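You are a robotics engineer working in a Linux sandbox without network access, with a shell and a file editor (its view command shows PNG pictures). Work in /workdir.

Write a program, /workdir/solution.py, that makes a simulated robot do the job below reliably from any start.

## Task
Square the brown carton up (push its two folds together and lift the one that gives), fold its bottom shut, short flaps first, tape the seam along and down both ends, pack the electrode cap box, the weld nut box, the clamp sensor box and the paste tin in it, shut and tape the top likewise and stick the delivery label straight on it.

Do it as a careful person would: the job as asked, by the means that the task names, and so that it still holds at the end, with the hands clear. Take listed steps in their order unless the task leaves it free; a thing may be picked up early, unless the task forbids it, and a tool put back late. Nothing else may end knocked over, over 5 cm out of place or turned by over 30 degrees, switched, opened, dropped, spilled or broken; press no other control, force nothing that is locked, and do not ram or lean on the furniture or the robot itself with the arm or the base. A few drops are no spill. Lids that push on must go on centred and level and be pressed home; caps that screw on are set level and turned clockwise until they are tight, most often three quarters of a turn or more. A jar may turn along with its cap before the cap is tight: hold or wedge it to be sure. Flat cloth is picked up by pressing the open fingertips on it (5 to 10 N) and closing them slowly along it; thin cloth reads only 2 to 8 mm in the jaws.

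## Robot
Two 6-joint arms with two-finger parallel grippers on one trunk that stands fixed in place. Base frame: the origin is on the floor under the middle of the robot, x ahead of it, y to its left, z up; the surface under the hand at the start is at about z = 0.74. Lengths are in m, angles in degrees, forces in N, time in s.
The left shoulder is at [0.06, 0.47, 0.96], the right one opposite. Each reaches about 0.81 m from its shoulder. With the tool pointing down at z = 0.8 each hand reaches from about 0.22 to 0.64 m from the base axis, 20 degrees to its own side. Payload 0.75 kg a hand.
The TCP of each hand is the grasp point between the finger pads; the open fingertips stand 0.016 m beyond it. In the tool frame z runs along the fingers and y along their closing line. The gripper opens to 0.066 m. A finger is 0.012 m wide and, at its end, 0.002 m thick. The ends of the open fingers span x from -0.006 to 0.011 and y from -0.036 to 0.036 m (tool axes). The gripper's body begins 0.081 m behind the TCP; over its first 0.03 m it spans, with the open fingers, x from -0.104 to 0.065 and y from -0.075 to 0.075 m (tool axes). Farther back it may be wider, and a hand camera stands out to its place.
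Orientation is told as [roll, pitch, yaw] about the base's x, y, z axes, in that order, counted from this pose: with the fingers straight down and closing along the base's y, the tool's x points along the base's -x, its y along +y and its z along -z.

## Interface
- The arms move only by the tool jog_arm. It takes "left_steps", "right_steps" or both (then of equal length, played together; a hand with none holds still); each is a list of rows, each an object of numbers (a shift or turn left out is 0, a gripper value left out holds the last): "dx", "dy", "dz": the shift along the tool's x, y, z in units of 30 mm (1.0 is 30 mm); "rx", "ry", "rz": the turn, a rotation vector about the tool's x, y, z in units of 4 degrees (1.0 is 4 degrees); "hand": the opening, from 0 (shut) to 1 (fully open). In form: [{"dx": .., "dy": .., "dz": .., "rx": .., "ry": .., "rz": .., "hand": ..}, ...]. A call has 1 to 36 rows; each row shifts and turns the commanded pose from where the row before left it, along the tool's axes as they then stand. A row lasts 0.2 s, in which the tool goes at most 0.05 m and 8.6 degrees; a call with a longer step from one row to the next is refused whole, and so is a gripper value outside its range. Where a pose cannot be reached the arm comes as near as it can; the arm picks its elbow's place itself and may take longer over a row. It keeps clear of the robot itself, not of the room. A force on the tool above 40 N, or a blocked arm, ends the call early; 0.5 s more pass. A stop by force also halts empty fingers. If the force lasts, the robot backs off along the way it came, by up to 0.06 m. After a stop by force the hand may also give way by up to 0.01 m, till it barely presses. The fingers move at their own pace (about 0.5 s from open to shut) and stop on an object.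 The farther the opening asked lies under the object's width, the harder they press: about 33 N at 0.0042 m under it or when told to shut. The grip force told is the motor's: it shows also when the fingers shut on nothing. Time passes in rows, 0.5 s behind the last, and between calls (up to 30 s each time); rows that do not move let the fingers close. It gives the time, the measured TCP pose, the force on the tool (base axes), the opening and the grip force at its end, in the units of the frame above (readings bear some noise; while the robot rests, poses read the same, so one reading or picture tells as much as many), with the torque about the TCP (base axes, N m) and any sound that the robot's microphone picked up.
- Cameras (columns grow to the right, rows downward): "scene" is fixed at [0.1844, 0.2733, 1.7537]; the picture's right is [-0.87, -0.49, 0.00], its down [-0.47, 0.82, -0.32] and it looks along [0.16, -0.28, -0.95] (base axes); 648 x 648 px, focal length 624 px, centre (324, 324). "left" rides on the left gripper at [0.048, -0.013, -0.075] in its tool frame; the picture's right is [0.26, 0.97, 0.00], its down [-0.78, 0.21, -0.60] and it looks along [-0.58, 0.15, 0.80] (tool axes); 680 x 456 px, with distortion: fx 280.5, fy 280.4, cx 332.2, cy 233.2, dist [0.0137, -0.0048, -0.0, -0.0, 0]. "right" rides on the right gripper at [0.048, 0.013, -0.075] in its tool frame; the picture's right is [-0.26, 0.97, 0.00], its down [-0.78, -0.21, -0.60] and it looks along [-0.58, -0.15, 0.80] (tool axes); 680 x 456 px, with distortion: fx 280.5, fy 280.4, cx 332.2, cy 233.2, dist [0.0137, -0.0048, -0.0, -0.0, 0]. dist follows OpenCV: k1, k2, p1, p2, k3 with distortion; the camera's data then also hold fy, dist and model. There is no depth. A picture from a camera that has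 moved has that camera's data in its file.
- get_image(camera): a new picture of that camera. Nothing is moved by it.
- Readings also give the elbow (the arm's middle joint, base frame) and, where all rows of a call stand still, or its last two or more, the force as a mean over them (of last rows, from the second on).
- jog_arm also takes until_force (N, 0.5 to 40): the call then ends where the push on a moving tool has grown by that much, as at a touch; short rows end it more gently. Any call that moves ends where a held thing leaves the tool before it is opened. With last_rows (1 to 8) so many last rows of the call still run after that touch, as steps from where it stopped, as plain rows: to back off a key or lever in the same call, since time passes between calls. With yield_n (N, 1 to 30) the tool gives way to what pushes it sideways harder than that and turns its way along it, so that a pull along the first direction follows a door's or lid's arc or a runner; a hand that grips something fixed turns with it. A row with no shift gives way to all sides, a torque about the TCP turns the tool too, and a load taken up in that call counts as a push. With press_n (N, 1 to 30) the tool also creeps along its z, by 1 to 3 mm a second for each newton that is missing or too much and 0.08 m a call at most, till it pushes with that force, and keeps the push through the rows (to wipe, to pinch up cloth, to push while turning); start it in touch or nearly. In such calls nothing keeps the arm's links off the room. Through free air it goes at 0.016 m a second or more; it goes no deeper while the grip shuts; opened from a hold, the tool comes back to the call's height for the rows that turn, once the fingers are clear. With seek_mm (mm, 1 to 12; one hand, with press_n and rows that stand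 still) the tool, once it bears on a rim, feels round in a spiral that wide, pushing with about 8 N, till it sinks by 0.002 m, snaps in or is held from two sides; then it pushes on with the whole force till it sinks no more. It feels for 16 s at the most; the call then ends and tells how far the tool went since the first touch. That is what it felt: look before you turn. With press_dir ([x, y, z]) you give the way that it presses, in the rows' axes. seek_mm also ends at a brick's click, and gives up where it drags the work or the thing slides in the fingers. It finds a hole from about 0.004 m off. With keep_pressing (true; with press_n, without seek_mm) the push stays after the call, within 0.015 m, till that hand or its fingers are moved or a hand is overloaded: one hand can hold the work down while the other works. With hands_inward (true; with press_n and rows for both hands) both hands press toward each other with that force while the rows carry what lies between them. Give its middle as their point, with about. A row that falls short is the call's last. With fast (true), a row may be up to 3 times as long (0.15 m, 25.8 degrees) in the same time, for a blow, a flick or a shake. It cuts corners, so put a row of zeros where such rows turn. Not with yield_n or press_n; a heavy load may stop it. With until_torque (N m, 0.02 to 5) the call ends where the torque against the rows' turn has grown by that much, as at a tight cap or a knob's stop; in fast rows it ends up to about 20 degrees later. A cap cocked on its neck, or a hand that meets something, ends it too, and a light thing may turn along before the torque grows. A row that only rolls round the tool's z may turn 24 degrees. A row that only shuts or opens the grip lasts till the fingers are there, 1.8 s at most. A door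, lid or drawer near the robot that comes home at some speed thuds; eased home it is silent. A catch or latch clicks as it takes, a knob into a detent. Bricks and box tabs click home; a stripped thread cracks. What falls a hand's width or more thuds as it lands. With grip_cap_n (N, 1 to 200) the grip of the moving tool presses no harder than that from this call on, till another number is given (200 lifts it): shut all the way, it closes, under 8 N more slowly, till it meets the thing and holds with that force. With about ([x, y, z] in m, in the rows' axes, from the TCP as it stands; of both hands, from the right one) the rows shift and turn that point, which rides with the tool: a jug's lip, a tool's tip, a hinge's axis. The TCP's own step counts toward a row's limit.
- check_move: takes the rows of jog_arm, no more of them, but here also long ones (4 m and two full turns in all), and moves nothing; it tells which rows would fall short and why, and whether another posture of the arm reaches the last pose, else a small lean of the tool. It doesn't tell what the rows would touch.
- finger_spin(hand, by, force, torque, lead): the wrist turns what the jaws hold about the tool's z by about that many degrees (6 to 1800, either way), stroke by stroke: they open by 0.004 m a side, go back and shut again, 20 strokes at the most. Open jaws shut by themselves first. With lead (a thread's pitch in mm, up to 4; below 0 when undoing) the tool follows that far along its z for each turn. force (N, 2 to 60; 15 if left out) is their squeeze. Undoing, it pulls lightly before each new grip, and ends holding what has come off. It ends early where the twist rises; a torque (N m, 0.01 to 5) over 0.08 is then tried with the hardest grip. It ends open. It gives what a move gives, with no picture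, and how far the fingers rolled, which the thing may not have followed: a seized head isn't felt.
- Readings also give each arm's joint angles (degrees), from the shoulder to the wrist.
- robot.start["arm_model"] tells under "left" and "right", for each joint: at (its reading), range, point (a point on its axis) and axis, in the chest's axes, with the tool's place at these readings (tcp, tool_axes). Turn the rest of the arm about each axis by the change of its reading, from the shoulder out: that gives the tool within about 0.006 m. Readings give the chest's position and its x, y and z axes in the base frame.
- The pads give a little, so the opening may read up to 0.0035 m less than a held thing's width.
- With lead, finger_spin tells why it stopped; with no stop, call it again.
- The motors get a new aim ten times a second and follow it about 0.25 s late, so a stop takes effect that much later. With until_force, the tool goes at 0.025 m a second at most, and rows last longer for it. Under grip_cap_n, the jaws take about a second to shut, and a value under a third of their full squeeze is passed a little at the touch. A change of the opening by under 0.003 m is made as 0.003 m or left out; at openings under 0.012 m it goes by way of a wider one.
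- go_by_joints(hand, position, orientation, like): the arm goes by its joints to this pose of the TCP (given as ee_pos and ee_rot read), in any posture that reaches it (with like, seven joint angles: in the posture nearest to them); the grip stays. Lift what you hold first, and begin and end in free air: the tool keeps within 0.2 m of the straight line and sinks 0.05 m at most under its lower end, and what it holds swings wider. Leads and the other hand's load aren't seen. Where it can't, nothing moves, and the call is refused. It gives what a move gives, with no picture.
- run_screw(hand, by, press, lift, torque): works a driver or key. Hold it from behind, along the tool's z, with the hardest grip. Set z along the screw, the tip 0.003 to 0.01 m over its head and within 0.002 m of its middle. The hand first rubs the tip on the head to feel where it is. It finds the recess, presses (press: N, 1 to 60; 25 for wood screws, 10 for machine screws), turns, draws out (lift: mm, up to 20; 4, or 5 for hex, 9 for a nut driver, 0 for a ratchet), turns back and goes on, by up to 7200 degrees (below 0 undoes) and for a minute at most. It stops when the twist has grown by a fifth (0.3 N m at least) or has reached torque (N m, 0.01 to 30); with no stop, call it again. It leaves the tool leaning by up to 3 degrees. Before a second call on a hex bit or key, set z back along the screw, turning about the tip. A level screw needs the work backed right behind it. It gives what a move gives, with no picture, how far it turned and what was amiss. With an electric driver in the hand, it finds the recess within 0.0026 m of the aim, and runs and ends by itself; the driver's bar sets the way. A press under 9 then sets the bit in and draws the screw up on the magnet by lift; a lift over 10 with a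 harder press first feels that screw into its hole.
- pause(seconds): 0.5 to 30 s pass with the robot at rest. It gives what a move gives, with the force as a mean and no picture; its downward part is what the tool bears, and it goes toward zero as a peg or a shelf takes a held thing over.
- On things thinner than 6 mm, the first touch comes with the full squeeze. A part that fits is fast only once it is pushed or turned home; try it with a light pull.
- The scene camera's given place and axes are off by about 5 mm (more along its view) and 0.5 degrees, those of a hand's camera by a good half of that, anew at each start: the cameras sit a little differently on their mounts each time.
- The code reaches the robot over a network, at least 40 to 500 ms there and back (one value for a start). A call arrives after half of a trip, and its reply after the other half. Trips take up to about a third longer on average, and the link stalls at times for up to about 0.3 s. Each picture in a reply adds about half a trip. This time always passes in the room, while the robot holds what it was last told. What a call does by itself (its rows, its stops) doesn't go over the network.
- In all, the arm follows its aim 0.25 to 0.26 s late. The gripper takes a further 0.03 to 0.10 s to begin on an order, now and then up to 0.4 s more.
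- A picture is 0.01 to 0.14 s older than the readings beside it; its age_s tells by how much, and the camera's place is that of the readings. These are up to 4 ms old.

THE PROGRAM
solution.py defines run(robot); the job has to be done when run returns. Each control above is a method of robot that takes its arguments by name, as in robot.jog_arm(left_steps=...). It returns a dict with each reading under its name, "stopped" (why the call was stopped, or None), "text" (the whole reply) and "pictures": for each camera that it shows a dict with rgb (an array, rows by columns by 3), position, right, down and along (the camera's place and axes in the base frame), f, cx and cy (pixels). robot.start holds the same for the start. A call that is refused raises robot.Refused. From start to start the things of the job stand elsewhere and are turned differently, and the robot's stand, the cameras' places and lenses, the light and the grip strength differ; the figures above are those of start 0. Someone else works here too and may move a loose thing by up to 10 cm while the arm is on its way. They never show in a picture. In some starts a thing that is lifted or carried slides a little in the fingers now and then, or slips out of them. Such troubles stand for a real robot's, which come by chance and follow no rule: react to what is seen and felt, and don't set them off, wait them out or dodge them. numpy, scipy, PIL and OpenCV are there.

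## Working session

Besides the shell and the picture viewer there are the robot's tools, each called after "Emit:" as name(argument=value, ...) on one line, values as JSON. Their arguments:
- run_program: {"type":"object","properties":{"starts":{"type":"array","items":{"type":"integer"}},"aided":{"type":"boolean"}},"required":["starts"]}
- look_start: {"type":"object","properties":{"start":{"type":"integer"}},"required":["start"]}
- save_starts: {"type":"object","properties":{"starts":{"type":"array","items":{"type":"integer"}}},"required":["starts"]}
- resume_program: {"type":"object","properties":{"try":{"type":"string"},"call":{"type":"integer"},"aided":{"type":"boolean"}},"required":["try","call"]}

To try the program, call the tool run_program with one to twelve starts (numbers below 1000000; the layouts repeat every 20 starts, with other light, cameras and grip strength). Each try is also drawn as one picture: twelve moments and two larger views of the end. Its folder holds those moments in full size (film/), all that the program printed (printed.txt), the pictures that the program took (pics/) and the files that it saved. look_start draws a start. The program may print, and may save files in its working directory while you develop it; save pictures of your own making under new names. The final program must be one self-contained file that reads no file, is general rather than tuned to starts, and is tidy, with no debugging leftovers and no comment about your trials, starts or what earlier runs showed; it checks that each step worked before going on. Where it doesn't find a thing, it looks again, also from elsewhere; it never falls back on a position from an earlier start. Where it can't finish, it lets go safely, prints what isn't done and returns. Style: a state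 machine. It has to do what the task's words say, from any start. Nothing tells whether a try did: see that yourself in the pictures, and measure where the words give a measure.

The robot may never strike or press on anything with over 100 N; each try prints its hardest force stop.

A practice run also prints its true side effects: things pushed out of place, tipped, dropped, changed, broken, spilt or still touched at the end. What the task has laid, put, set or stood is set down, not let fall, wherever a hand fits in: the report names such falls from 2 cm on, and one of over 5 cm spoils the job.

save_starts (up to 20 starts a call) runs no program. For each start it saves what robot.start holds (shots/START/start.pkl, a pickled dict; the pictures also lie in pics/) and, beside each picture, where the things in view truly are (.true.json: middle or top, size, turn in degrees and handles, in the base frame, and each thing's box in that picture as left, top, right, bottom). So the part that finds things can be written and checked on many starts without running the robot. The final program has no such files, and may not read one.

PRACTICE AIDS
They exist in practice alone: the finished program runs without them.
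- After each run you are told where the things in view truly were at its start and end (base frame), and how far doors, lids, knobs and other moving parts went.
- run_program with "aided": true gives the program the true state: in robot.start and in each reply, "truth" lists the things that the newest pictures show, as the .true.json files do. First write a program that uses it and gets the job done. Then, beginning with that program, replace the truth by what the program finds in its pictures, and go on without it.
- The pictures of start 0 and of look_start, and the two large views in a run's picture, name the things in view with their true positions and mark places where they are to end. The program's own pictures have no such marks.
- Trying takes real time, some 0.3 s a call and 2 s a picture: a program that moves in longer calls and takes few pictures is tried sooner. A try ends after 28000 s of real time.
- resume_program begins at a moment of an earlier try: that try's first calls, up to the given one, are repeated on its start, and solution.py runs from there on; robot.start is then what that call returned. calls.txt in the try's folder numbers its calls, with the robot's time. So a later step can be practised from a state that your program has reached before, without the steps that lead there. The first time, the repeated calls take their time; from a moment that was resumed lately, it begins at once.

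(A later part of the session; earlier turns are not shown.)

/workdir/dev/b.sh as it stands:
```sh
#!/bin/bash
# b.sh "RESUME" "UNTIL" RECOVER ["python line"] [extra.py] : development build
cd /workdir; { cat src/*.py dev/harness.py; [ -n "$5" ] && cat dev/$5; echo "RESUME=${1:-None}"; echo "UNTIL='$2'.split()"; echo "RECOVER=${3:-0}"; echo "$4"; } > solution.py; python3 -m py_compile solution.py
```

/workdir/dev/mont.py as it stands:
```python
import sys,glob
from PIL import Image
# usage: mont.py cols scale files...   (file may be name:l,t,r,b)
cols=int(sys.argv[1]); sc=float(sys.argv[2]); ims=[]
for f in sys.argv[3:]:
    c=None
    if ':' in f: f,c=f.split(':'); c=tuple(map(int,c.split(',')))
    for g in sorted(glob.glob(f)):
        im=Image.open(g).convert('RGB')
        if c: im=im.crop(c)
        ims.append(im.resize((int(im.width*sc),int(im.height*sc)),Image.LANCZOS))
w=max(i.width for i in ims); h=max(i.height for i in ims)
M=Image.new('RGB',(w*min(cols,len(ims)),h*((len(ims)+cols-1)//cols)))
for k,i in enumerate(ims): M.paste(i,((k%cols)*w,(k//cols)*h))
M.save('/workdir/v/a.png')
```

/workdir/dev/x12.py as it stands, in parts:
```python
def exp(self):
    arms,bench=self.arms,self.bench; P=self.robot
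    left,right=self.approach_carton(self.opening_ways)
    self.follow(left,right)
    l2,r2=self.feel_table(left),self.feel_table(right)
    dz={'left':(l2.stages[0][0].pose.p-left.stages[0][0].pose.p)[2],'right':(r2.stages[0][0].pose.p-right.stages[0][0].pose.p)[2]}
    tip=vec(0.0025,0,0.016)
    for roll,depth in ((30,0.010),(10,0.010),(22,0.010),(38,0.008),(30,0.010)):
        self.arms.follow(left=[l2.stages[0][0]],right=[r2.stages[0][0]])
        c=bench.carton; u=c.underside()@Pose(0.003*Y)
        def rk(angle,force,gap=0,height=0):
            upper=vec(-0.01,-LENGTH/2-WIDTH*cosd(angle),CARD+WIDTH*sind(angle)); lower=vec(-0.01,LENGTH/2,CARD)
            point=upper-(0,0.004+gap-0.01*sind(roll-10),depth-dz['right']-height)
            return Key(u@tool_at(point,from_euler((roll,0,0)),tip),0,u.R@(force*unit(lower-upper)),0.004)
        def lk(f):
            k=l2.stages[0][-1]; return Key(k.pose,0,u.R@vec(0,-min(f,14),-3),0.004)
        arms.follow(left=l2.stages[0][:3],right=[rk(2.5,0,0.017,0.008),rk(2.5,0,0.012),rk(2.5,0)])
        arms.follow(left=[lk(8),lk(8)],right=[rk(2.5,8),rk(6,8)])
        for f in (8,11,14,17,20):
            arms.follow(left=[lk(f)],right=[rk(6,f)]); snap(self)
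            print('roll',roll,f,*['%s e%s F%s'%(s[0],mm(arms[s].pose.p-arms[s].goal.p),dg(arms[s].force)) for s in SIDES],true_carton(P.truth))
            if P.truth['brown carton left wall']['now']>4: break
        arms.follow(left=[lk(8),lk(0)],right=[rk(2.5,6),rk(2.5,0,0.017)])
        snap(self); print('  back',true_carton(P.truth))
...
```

Emit:
resume_program(try="091_start12", call=45, aided=true)

```text
start 12: the program ran to its end; ended at 212 s after 84 calls; force stops 0; side effects: spares is still touched; spares left is still touched; picture: runs/097_start12/film.png
truly, at the start (base frame, m): brown carton middle [0.402, -0.218, 0.742], turned -92.0 degrees; electrode cap box middle [0.409, -0.033, 0.754], turned -128.0 degrees; brown carton inside top [0.357, -0.217, 0.828], turned -92.0 degrees; weld nut box middle [0.495, 0.184, 0.759], turned -4.0 degrees; clamp sensor box middle [0.275, 0.072, 0.757], turned -5.0 degrees; paste tin middle [0.325, 0.145, 0.758], turned -176.0 degrees; delivery label middle [0.519, 0.019, 0.815], turned -100.0 degrees; brown carton back top flap middle [0.491, -0.391, 0.752], turned to 0.0 degrees (shut 90.0, open 0.0); brown carton back wall middle [0.397, -0.388, 0.752], turned to 178.0 degrees (shut 90.0, open 0.0); brown carton back bottom flap middle [0.304, -0.386, 0.752], turned to 0.0 degrees (shut 90.0, open 0.0); brown carton front top flap middle [0.496, -0.221, 0.742], turned to 0.0 degrees (shut 90.0, open 0.0); brown carton left top flap middle [0.493, -0.186, 0.749], turned to 0.0 degrees (shut 90.0, open 0.0); label feeder middle [0.545, 0.014, 0.777], turned -100.0 degrees; brown carton left wall middle [0.403, -0.183, 0.749], turned to 2.0 degrees (shut 90.0, open 0.0); leaflet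 middle [0.711, -0.312, 0.873], turned -97.0 degrees; brown carton front bottom flap middle [0.308, -0.216, 0.742], turned to 0.0 degrees (shut 90.0, open 0.0)
truly, at the end (base frame, m): brown carton middle [0.385, -0.214, 0.742], turned -94.0 degrees; electrode cap box middle [0.242, 0.207, 0.754], turned 31.0 degrees; brown carton inside top [0.34, -0.211, 0.828], turned -94.0 degrees; weld nut box middle [0.495, 0.184, 0.759], turned -4.0 degrees; clamp sensor box middle [0.275, 0.072, 0.757], turned -5.0 degrees; delivery label middle [0.519, 0.019, 0.815], turned -100.0 degrees; brown carton left wall middle [0.387, -0.179, 0.749], turned to 2.0 degrees (shut 90.0, open 0.0); brown carton right wall middle [0.372, -0.419, 0.745], turned to 2.0 degrees (shut 90.0, open 0.0); brown carton left bottom flap middle [0.297, -0.173, 0.749], turned to 0.0 degrees (shut 90.0, open 0.0); brown carton back wall middle [0.374, -0.384, 0.752], turned to 178.0 degrees (shut 90.0, open 0.0); brown carton left top flap middle [0.477, -0.185, 0.749], turned to 0.0 degrees (shut 90.0, open 0.0); brown carton front bottom flap middle [0.291, -0.208, 0.742], turned to 0.1 degrees (shut 90.0, open 0.0); brown carton back top flap middle [0.468, -0.39, 0.752], turned to 0.0 degrees (shut 90.0, open 0.0); brown carton front top flap middle [0.478, -0.22, 0.742], turned to 0.1 degrees (shut 90.0, open 0.0); red tape gun middle [0.494, -0.649, 0.769], turned -3.0 degrees; brown carton back bottom flap middle [0.28, -0.378, 0.752], turned to 0.0 degrees (shut 90.0, open 0.0)
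truly, parts that move: brown carton back top flap turns from 90 (shut) to 0 (open) degrees: 0 at the start, 0 to 0 on the way, 0 at the end; brown carton back wall turns from 90 (shut) to 0 (open) degrees: 178 at the start, 174.6 to 178 on the way, 178 at the end; brown carton back bottom flap turns from 90 (shut) to 0 (open) degrees: 0 at the start, 0 to 0 on the way, 0 at the end; brown carton front top flap turns from 90 (shut) to 0 (open) degrees: 0 at the start, 0 to 0.1 on the way, 0.1 at the end; brown carton left top flap turns from 90 (shut) to 0 (open) degrees: 0 at the start, 0 to 0 on the way, 0 at the end; brown carton left wall turns from 90 (shut) to 0 (open) degrees: 2 at the start, 2 to 5.4 on the way, 2 at the end; brown carton front bottom flap turns from 90 (shut) to 0 (open) degrees: 0 at the start, 0 to 0.1 on the way, 0.1 at the end; brown carton left bottom flap turns from 90 (shut) to 0 (open) degrees: 0 at the start, 0 to 0 on the way, 0 at the end
```

```bash
cd /workdir; cut -c1-170 runs/097_start12/log.txt
```

```text
#45 t0 cpu0 pic0 == exp
   #45 enter l 0.6 (P[350,-240,740][180,0,178],30,-0.03,33) r 1.0 (P[350,-240,740][180,0,178],0,-0.01)
   #50 t144 flat_carton ok (395,-303,-1.6) sp2 [0,0,0,0] | (400,-303,-1.7) z747 sp2.0
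   feel left 0.003 [-0.9 -0.7  3.6] [-8.3 11.5  7.9]
   feel right 0.003 [-0.1  0.2  1.1] [1.6 0.  6. ]
   feel right 0.006 [-0.  -0.1  3.6] [-2.2 -0.9 16.4]
roll 30 8 l e[-7,-4,-1] F[-7,19,6] r e[0,5,1] F[7,-10,-9] (398,-296,-1.2) z752 sp2.0
roll 30 11 l e[-6,-4,0] F[-7,21,5] r e[-1,4,1] F[7,-14,-8] (398,-296,-1.7) z752 sp2.0
roll 30 14 l e[-7,-4,0] F[-9,28,5] r e[-1,5,2] F[4,-15,-6] (398,-296,-1.7) z752 sp2.0
roll 30 17 l e[-6,-4,0] F[-8,28,6] r e[-2,5,1] F[8,-21,-6] (398,-296,-1.7) z752 sp2.0
roll 30 20 l e[-6,-4,0] F[-2,18,7] r e[-2,5,2] F[8,-24,-6] (398,-296,-2.2) z753 sp2.0
  back (396,-298,-1.4) z747 sp2.0
roll 10 8 l e[-6,-4,0] F[-5,13,4] r e[-2,4,-1] F[7,-7,-9] (395,-296,-2.4) z751 sp2.0
roll 10 11 l e[-6,-3,0] F[-9,25,6] r e[-1,4,0] F[6,-11,-7] (395,-296,-2.4) z751 sp2.0
roll 10 14 l e[-5,-5,1] F[2,10,3] r e[-2,4,0] F[7,-15,-7] (395,-297,-2.9) z752 sp2.0
roll 10 17 l e[-6,-4,-1] F[2,12,4] r e[-2,4,0] F[7,-17,-7] (394,-297,-3.1) z752 sp2.0
roll 10 20 l e[-6,-4,-1] F[0,14,5] r e[-3,5,0] F[4,-20,-7] (394,-296,-3.1) z752 sp5.4
  back (394,-297,-3.1) z747 sp2.0
roll 22 8 l e[-7,-3,0] F[-4,14,5] r e[-1,4,0] F[7,-10,-10] (389,-296,-3.8) z751 sp2.0
roll 22 11 l e[-7,-4,0] F[-6,19,5] r e[-2,4,1] F[6,-12,-8] (389,-296,-3.4) z752 sp2.0
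roll 22 14 l e[-6,-4,0] F[-9,29,5] r e[-2,4,1] F[9,-17,-6] (389,-298,-3.8) z752 sp2.0
roll 22 17 l e[-6,-4,0] F[-8,28,6] r e[-2,4,1] F[9,-19,-6] (388,-297,-4.1) z752 sp2.0
roll 22 20 l e[-6,-4,0] F[-8,28,7] r e[-3,5,2] F[9,-22,-6] (388,-296,-4.1) z752 sp2.0
  back (388,-298,-3.1) z747 sp2.0
roll 38 8 l e[-4,-1,-1] F[-8,18,7] r e[0,4,1] F[8,-11,-8] (386,-294,-4.5) z752 sp2.0
roll 38 11 l e[-4,-2,0] F[-3,16,6] r e[-1,4,2] F[6,-14,-7] (386,-296,-4.5) z752 sp2.0
roll 38 14 l e[-4,-3,0] F[1,11,4] r e[-1,3,2] F[2,-15,-6] (386,-296,-4.8) z752 sp2.0
roll 38 17 l e[-4,-3,-1] F[0,13,5] r e[-2,3,2] F[6,-22,-7] (386,-296,-4.8) z752 sp2.0
roll 38 20 l e[-4,-3,-1] F[0,14,6] r e[-2,3,2] F[8,-24,-7] (386,-296,-4.8) z753 sp2.0
  back (384,-298,-3.6) z747 sp2.0
roll 30 8 l e[-2,-1,-1] F[-4,15,6] r e[-1,5,0] F[8,-9,-9] (382,-294,-5.5) z752 sp2.0
roll 30 11 l e[-2,-1,-1] F[-7,22,4] r e[-2,5,1] F[9,-14,-7] (382,-294,-5.3) z752 sp2.0
roll 30 14 l e[-2,-2,0] F[-1,15,4] r e[-2,5,2] F[7,-16,-7] (382,-296,-5.3) z752 sp2.0
roll 30 17 l e[-2,-2,-1] F[-1,15,6] r e[-2,5,2] F[3,-19,-5] (382,-294,-5.5) z752 sp2.0
roll 30 20 l e[-2,-2,0] F[-1,15,7] r e[-3,5,3] F[4,-23,-7] (382,-294,-5.5) z752 sp2.0
  back (380,-299,-3.6) z747 sp2.0
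not done: square the carton up, shut and tape the bottom, pack the electrode cap box, pack the weld nut box, pack the clamp sensor box, pack the paste tin, shut and tape 
end #129 t212 cpu3
```

```bash
cd /workdir; sed -i 's/for roll,depth in .*/for roll,depth in ((30,0.003),(30,0.001),(30,-0.001),(30,0.005),(40,0.002),(0,0.01)):/; s/for f in (8,11,14,17,20)/for f in (6,8,11,14,17,20)/; s/lk(8),lk(8)\],right=\[rk(2.5,8),rk(6,8)/lk(6),lk(6)],right=[rk(2.5,6),rk(6,6)/' dev/x12.py; dev/b.sh "('091_start12',45,'exp')" "" 0 "" x12.py
```

```text
(no output)
```

Emit:
resume_program(try="091_start12", call=45, aided=true)

```text
start 12: the program ran to its end; ended at 229 s after 105 calls; force stops 0; side effects: spares back bottom is still touched; picture: runs/098_start12/film.png
truly, at the start (base frame, m): brown carton middle [0.402, -0.218, 0.742], turned -92.0 degrees; electrode cap box middle [0.409, -0.033, 0.754], turned -128.0 degrees; brown carton inside top [0.357, -0.217, 0.828], turned -92.0 degrees; weld nut box middle [0.495, 0.184, 0.759], turned -4.0 degrees; clamp sensor box middle [0.275, 0.072, 0.757], turned -5.0 degrees; paste tin middle [0.325, 0.145, 0.758], turned -176.0 degrees; delivery label middle [0.519, 0.019, 0.815], turned -100.0 degrees; brown carton back top flap middle [0.491, -0.391, 0.752], turned to 0.0 degrees (shut 90.0, open 0.0); brown carton back wall middle [0.397, -0.388, 0.752], turned to 178.0 degrees (shut 90.0, open 0.0); brown carton back bottom flap middle [0.304, -0.386, 0.752], turned to 0.0 degrees (shut 90.0, open 0.0); brown carton front top flap middle [0.496, -0.221, 0.742], turned to 0.0 degrees (shut 90.0, open 0.0); brown carton left top flap middle [0.493, -0.186, 0.749], turned to 0.0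 degrees (shut 90.0, open 0.0); label feeder middle [0.545, 0.014, 0.777], turned -100.0 degrees; brown carton left wall middle [0.403, -0.183, 0.749], turned to 2.0 degrees (shut 90.0, open 0.0); leaflet middle [0.711, -0.312, 0.873], turned -97.0 degrees; brown carton front bottom flap middle [0.308, -0.216, 0.742], turned to 0.0 degrees (shut 90.0, open 0.0)
truly, at the end (base frame, m): brown carton middle [0.395, -0.271, 0.746], turned -79.0 degrees; electrode cap box middle [0.242, 0.207, 0.754], turned 31.0 degrees; brown carton inside top [0.352, -0.282, 0.833], turned -79.0 degrees; weld nut box middle [0.495, 0.184, 0.759], turned -4.0 degrees; clamp sensor box middle [0.275, 0.072, 0.757], turned -5.0 degrees; delivery label middle [0.519, 0.019, 0.815], turned -100.0 degrees; brown carton back bottom flap middle [0.335, -0.456, 0.75], turned to 0.2 degrees (shut 90.0, open 0.0); brown carton back wall middle [0.427, -0.438, 0.75], turned to 178.0 degrees (shut 90.0, open 0.0); brown carton left wall middle [0.389, -0.237, 0.754], turned to 2.0 degrees (shut 90.0, open 0.0); brown carton back top flap middle [0.519, -0.421, 0.75], turned to 0.0 degrees (shut 90.0, open 0.0); brown carton left top flap middle [0.477, -0.22, 0.754], turned to 0.0 degrees (shut 90.0, open 0.0); red tape gun middle [0.494, -0.648, 0.769], turned -3.0 degrees; label feeder middle [0.545, 0.014, 0.777], turned -100.0 degrees; brown carton left bottom flap middle [0.3, -0.253, 0.754], turned to 0.0 degrees (shut 90.0, open 0.0); brown carton front top flap middle [0.487, -0.254, 0.746], turned to 0.0 degrees (shut 90.0, open 0.0); brown carton front bottom flap middle [0.303, -0.288, 0.746], turned to 0.1 degrees (shut 90.0, open 0.0)
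truly, parts that move: brown carton back top flap turns from 90 (shut) to 0 (open) degrees: 0 at the start, 0 to 0 on the way, 0 at the end; brown carton back wall turns from 90 (shut) to 0 (open) degrees: 178 at the start, 174.4 to 178 on the way, 178 at the end; brown carton back bottom flap turns from 90 (shut) to 0 (open) degrees: 0 at the start, 0 to 0.3 on the way, 0.2 at the end; brown carton front top flap turns from 90 (shut) to 0 (open) degrees: 0 at the start, 0 to 0 on the way, 0 at the end; brown carton left top flap turns from 90 (shut) to 0 (open) degrees: 0 at the start, 0 to 0 on the way, 0 at the end; brown carton left wall turns from 90 (shut) to 0 (open) degrees: 2 at the start, 2 to 5.6 on the way, 2 at the end; brown carton front bottom flap turns from 90 (shut) to 0 (open) degrees: 0 at the start, 0 to 0.1 on the way, 0.1 at the end; brown carton left bottom flap turns from 90 (shut) to 0 (open) degrees: 0 at the start, 0 to 0 on the way, 0 at the end
```

```bash
cd /workdir; cut -c1-170 runs/098_start12/log.txt
```

```text
#45 t0 cpu0 pic0 == exp
   #45 enter l 0.6 (P[350,-240,740][180,0,178],30,-0.03,33) r 1.0 (P[350,-240,740][180,0,178],0,-0.01)
   #50 t144 flat_carton ok (395,-303,-1.7) sp2 [0,0,0,0] | (400,-303,-1.7) z747 sp2.0
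   feel left 0.003 [-0.1 -0.6  4. ] [-7.  11.5  9.7]
   feel right 0.003 [0.4 0.3 1.1] [ 3.  -0.4  5. ]
   feel right 0.006 [0.2 0.2 3.6] [-3.8 -0.7 15.9]
roll 30 6 l e[-5,-3,-1] F[-3,10,6] r e[0,4,1] F[8,-8,-9] (398,-296,-1.7) z752 sp2.0
roll 30 8 l e[-6,-3,-1] F[-4,11,4] r e[-2,4,1] F[5,-10,-8] (398,-296,-1.9) z752 sp2.0
roll 30 11 l e[-6,-3,-1] F[-8,24,5] r e[-3,5,1] F[3,-11,0] (398,-296,-2.1) z752 sp5.6
  back (396,-300,-1.2) z747 sp2.0
roll 30 6 l e[-17,-9,-1] F[-5,10,5] r e[-2,12,0] F[8,-3,-8] (396,-300,1.7) z747 sp2.0
roll 30 8 l e[-21,-14,2] F[-6,12,4] r e[-2,16,1] F[7,-2,-8] (396,-304,2.9) z746 sp2.0
roll 30 11 l e[-28,-21,4] F[-4,8,2] r e[-4,22,2] F[6,-2,-7] (396,-310,5.0) z747 sp2.0
roll 30 14 l e[-36,-27,6] F[-6,10,2] r e[-4,27,2] F[8,-2,-5] (396,-314,7.4) z747 sp2.0
roll 30 17 l e[-36,-27,6] F[-5,11,2] r e[-6,35,3] F[5,-2,-7] (396,-314,7.4) z747 sp2.0
roll 30 20 l e[-36,-27,6] F[-5,9,2] r e[-6,39,3] F[5,-2,-5] (396,-314,7.4) z747 sp2.0
  back (395,-318,7.9) z747 sp2.0
roll 30 6 l e[-18,-11,0] F[-4,8,4] r e[-3,12,0] F[7,-3,-8] (396,-316,6.9) z747 sp2.0
roll 30 8 l e[-21,-14,1] F[-6,8,4] r e[-3,16,0] F[10,-3,-8] (396,-316,6.9) z747 sp2.0
roll 30 11 l e[-29,-21,3] F[-3,4,3] r e[-4,22,1] F[6,-1,-7] (396,-316,6.9) z747 sp2.0
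roll 30 14 l e[-38,-27,4] F[-2,4,2] r e[-5,28,2] F[4,-1,-7] (396,-316,6.9) z747 sp2.0
roll 30 17 l e[-38,-27,4] F[-2,3,2] r e[-6,34,2] F[6,-2,-6] (396,-316,6.9) z747 sp2.0
roll 30 20 l e[-38,-28,5] F[-1,4,0] r e[-7,40,2] F[7,-2,-7] (396,-316,6.9) z747 sp2.0
  back (395,-318,7.4) z746 sp2.0
roll 30 6 l e[-19,-12,1] F[-3,4,3] r e[-2,12,0] F[8,-3,-9] (397,-302,7.5) z747 sp2.0
roll 30 8 l e[-19,-15,3] F[-1,2,3] r e[-3,15,1] F[8,-3,-8] (397,-304,7.2) z746 sp2.0
roll 30 11 l e[-29,-22,4] F[-2,2,2] r e[-3,22,1] F[8,-4,-7] (396,-308,10.0) z747 sp2.0
roll 30 14 l e[-36,-29,7] F[-4,8,1] r e[-6,28,1] F[4,-2,-7] (396,-310,10.4) z747 sp2.0
roll 30 17 l e[-36,-29,7] F[-2,4,0] r e[-6,34,2] F[5,-2,-5] (396,-310,10.4) z747 sp2.0
roll 30 20 l e[-36,-29,7] F[-1,4,0] r e[-6,40,3] F[7,-2,-7] (396,-310,10.4) z747 sp2.0
  back (398,-339,11.6) z748 sp2.0
roll 40 6 l e[-18,-11,0] F[-6,10,4] r e[-3,12,1] F[7,-3,-9] (398,-335,10.8) z747 sp2.0
roll 40 8 l e[-20,-15,2] F[-5,7,4] r e[-3,15,2] F[9,-5,-9] (398,-335,10.8) z747 sp2.0
roll 40 11 l e[-29,-21,3] F[-4,8,3] r e[-2,21,3] F[7,-4,-7] (398,-335,10.8) z747 sp2.0
roll 40 14 l e[-37,-28,6] F[-4,9,2] r e[-4,27,3] F[7,-3,-7] (398,-335,10.8) z747 sp2.0
roll 40 17 l e[-38,-28,6] F[-3,8,2] r e[-5,33,4] F[4,-2,-4] (398,-335,10.8) z747 sp2.0
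roll 40 20 l e[-38,-29,6] F[-4,8,2] r e[-6,39,5] F[3,0,-3] (398,-335,10.8) z747 sp2.0
  back (398,-342,12.3) z747 sp2.0
roll 0 6 l e[-19,-11,1] F[-5,8,4] r e[-1,9,0] F[7,-2,-8] (397,-317,12.3) z747 sp2.0
roll 0 8 l e[-20,-13,1] F[-6,9,4] r e[-2,13,1] F[10,-1,-7] (398,-316,12.5) z747 sp2.0
roll 0 11 l e[-29,-20,3] F[-6,8,3] r e[-2,17,1] F[3,-1,-5] (398,-315,12.5) z747 sp2.0
roll 0 14 l e[-38,-28,5] F[-3,6,3] r e[-2,23,0] F[6,-1,-3] (398,-314,12.5) z747 sp2.0
roll 0 17 l e[-37,-28,6] F[-3,6,2] r e[-1,28,1] F[6,-1,-3] (398,-313,12.5) z747 sp2.0
roll 0 20 l e[-37,-28,6] F[-2,6,3] r e[-2,33,1] F[7,-1,-4] (398,-313,12.1) z747 sp2.0
  back (411,-355,10.6) z748 sp2.0
not done: square the carton up, shut and tape the bottom, pack the electrode cap box, pack the weld nut box, pack the clamp sensor box, pack the paste tin, shut and tape 
end #150 t228 cpu2
```

```bash
cd /workdir; grep -n "enter" runs/095_start0/log.txt | sed -n 1,60p | cut -c1-150 | head -48; ls runs/095_start0/film runs/095_start0/pics | tr '\n' ' ' | sed 's/[0-9]*_[a-z]*.json //g' | cut -c1-1500; head -c 600 runs/095_start0/calls.txt
```

```text
10:   #34 enter l 1.0 P[0,0,7][0,0,0]
12:   #40 enter l 0.8 P[400,320,757][180,0,-150]
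14:   #44 enter l 0.6 P[0,0,8][0,-20,-60]
16:   #50 enter l 1.0 P[240,240,758][180,0,60]
19:   #54 enter l 1.0 (P[380,-190,740][180,0,175],0,-0.01,40) r 1.0 (P[380,-190,740][180,0,175],0,-0.01)
28:   #74 enter r 0.6 (P[50,0,5][0,0,180],15)
30:   #80 enter r 1.0 (P[50,0,5][0,0,180],0)
32:   #84 enter l 1.0 (P[380,-220,740][180,0,175],0,-0.01,40) r 1.0 (P[380,-220,740][180,0,175],0,-0.01)
34:   #90 enter l 1.0 (P[359,-190,740][180,0,175],0,-0.01,40) r 1.0 (P[359,-190,740][180,0,175],0,-0.01)
39:   #110 enter l 0.9 70 r 1.0 90
43:   #126 enter l 0.7 62 r 1.0 62
47:   #137 enter r 1.0 20
49:   #144 enter l 1.0 42
54:   #156 enter r 1.0 (P[50,0,5][0,0,180],0)
57:   #162 enter r 0.8 (-58,60)
59:   #168 enter r 0.9 (-50,60)
62:   #172 enter l 1.0 (0.068,0.1,65,-30,-90)
67:   #178 enter r 1.0 (P[50,0,5][0,0,180],0)
74:   #206 enter l 0.9 70 r 0.8 -180
78:   #223 enter l 0.8 P[0,0,10][0,0,0]
80:   #229 enter l 1.0 P[260,45,754][180,0,180]
81:   #234 enter r 1.0 P[0,0,10][0,0,0]
83:   #240 enter r 0.2 (90,5)
86:   #254 enter l 0.9 P[0,0,8][0,0,0]
94:   #267 enter l 0.9 P[0,0,8][0,0,0]
101:   #280 enter l 0.9 P[0,0,8][0,0,0]
108:   #293 enter l 0.9 P[0,0,8][0,0,0]
runs/095_start0/film: 00_0s.png 01_57s.png 02_118s.png 03_185s.png 04_245s.png 05_357s.png 06_491s.png 07_523s.png 08_571s.png 09_649s.png 10_685s.png 11_715s.png  runs/095_start0/pics: 000_left.png 000_right.png 000_scene.png 006_right.png 009_right.png 011_right.png 014_right.png 017_right.png 019_right.png 022_right.png 027_left.png 030_left.png 032_left.png 035_left.png 038_left.png 040_left.png 043_left.png 046_scene.png 049_scene.png 050_left.png 062_scene.png 063_left.png 075_scene.png 076_left.png 077_right.png 094_scene.png 095_right.png 097_scene.png 098_right.png 111_scene.png 112_left.png 113_right.png 116_scene.png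 117_left.png 118_right.png 133_scene.png 134_left.png 135_right.png 140_scene.png 141_left.png 142_right.png 150_scene.png 151_left.png 152_right.png 155_scene.png 156_left.png 157_right.png 162_scene.png 163_right.png 165_scene.png 166_right.png 172_scene.png 173_left.png 178_scene.png 179_right.png 181_scene.png 182_right.png 184_scene.png 185_right.png 192_scene.png 193_left.png 194_right.png 218_scene.png 219_left.png 220_right.png 223_scene.png 224_left.png 225_right.png 228_scene.png 229_left.png 230_right.png 233_scene.png 234_left.png 235_right.png 240_scene.png 241_left.png 242_right.png 251_scene.png 252_left.png 253_right.png 255_scene.png 256_left.png 267_scene.png 268_right.png 284_scene.png 285_left.png 286_right.png 288_scene.png 289_left.png 297_scene.png 298_left.png 299_right.png 301_scene.png 302_left.png 310_scene.png 311_left.png 3
1 3.6 s jog_arm
2 4.5 s go_by_joints
3 7.5 s jog_arm
4 8.4 s go_by_joints
5 8.6 s get_image
6 14.9 s jog_arm
7 15.1 s get_image
8 18.9 s jog_arm
9 19.0 s get_image
10 23.9 s jog_arm
11 24.1 s get_image
12 30.0 s jog_arm
13 30.1 s get_image
14 32.3 s jog_arm
15 32.4 s get_image
16 37.4 s jog_arm
17 37.5 s get_image
18 44.5 s jog_arm
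19 50.8 s jog_arm
20 50.9 s get_image
21 57.2 s jog_arm
22 57.4 s get_image
23 61.1 s jog_arm
24 61.2 s get_image
25 66.2 s jog_arm
26 66.3 s get_image
27 72.2 s jog_arm
28 72.5 s get_image
29 74.6 s jog_arm
30 74.8 s get_image
31 79.8 s jog_arm
32 80.0 s get_image
```

```bash
cd /workdir; R=runs/095_start0; python3 dev/mont.py 3 0.62 $R/film/03_185s.png $R/film/06_491s.png $R/pics/218_scene.png $R/pics/219_left.png $R/pics/224_left.png $R/pics/289_left.png $R/film/09_649s.png $R/pics/302_left.png $R/pics/301_scene.png
```

```text
(no output)
```

View /workdir/v/a.png

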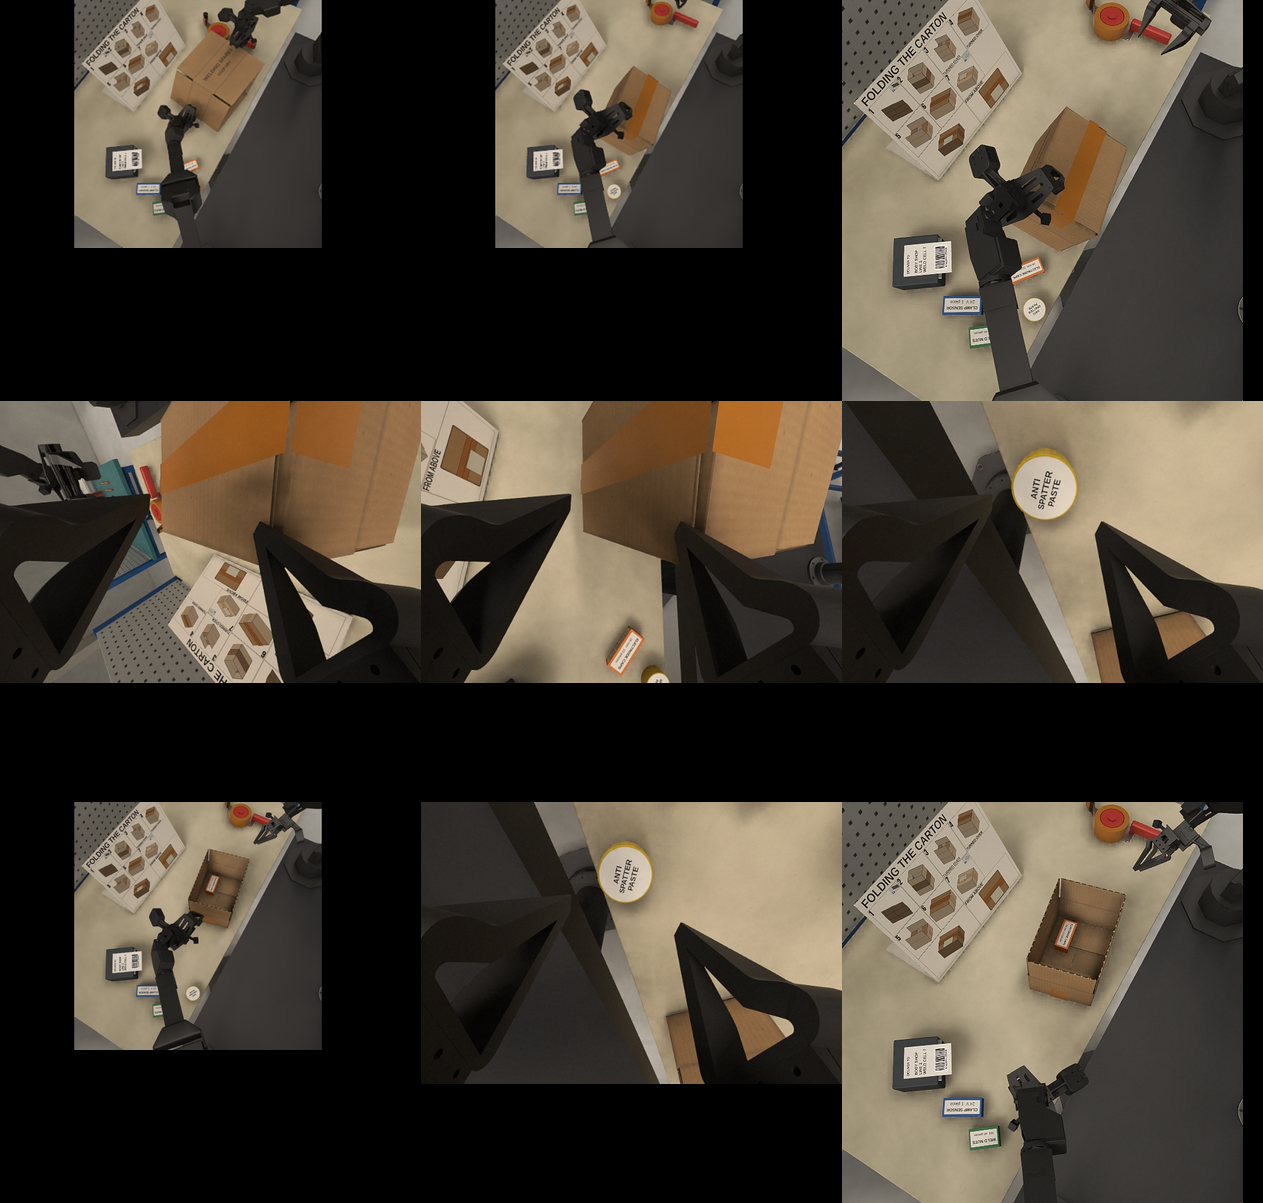

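```bash
cd /workdir; R=runs/095_start0; grep "item" $R/log.txt | tail -9; sed -n '/#162 /,/#186 /p' $R/log.txt | grep -v rip | cut -c1-150; python3 dev/mont.py 3 1.6 $R/pics/219_left.png:300,60,560,300 $R/pics/224_left.png:300,60,560,300 $R/pics/229_left.png:300,60,560,300
```

```text
   #237 t601 item ok elect (260,46,-0.4) | [254,47,754] 0.0
   #257 t654 item ok paste (239,240,-120.0) | [235,242,758] 61.0
   FAILED #259 the left hand has missed the paste tin ['pack', 'move_item', 'take']
   #270 t670 item ok paste (239,240,-120.0) | [235,242,758] 61.0
   FAILED #272 the left hand has missed the paste tin ['pack', 'move_item', 'take']
   #283 t687 item ok paste (239,241,-120.0) | [235,242,758] 61.0
   FAILED #285 the left hand has missed the paste tin ['pack', 'move_item', 'take']
   #296 t705 item ok paste (239,241,-120.0) | [235,242,758] 61.0
   FAILED #298 the left hand has missed the paste tin ['pack', 'move_item', 'take']
#162 t400 cpu26 pic56 == tape
   #162 enter r 0.8 (-58,60)
   #168 enter r 0.9 (-50,60)
   #172 enter l 1.0 (0.068,0.1,65,-30,-90)
   NOTE #177 t454 heard: snap
#178 t457 cpu27 pic59 == return_gun
   #178 enter r 1.0 (P[50,0,5][0,0,180],0)
#186 t488 cpu27 pic59 == check_tape
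```

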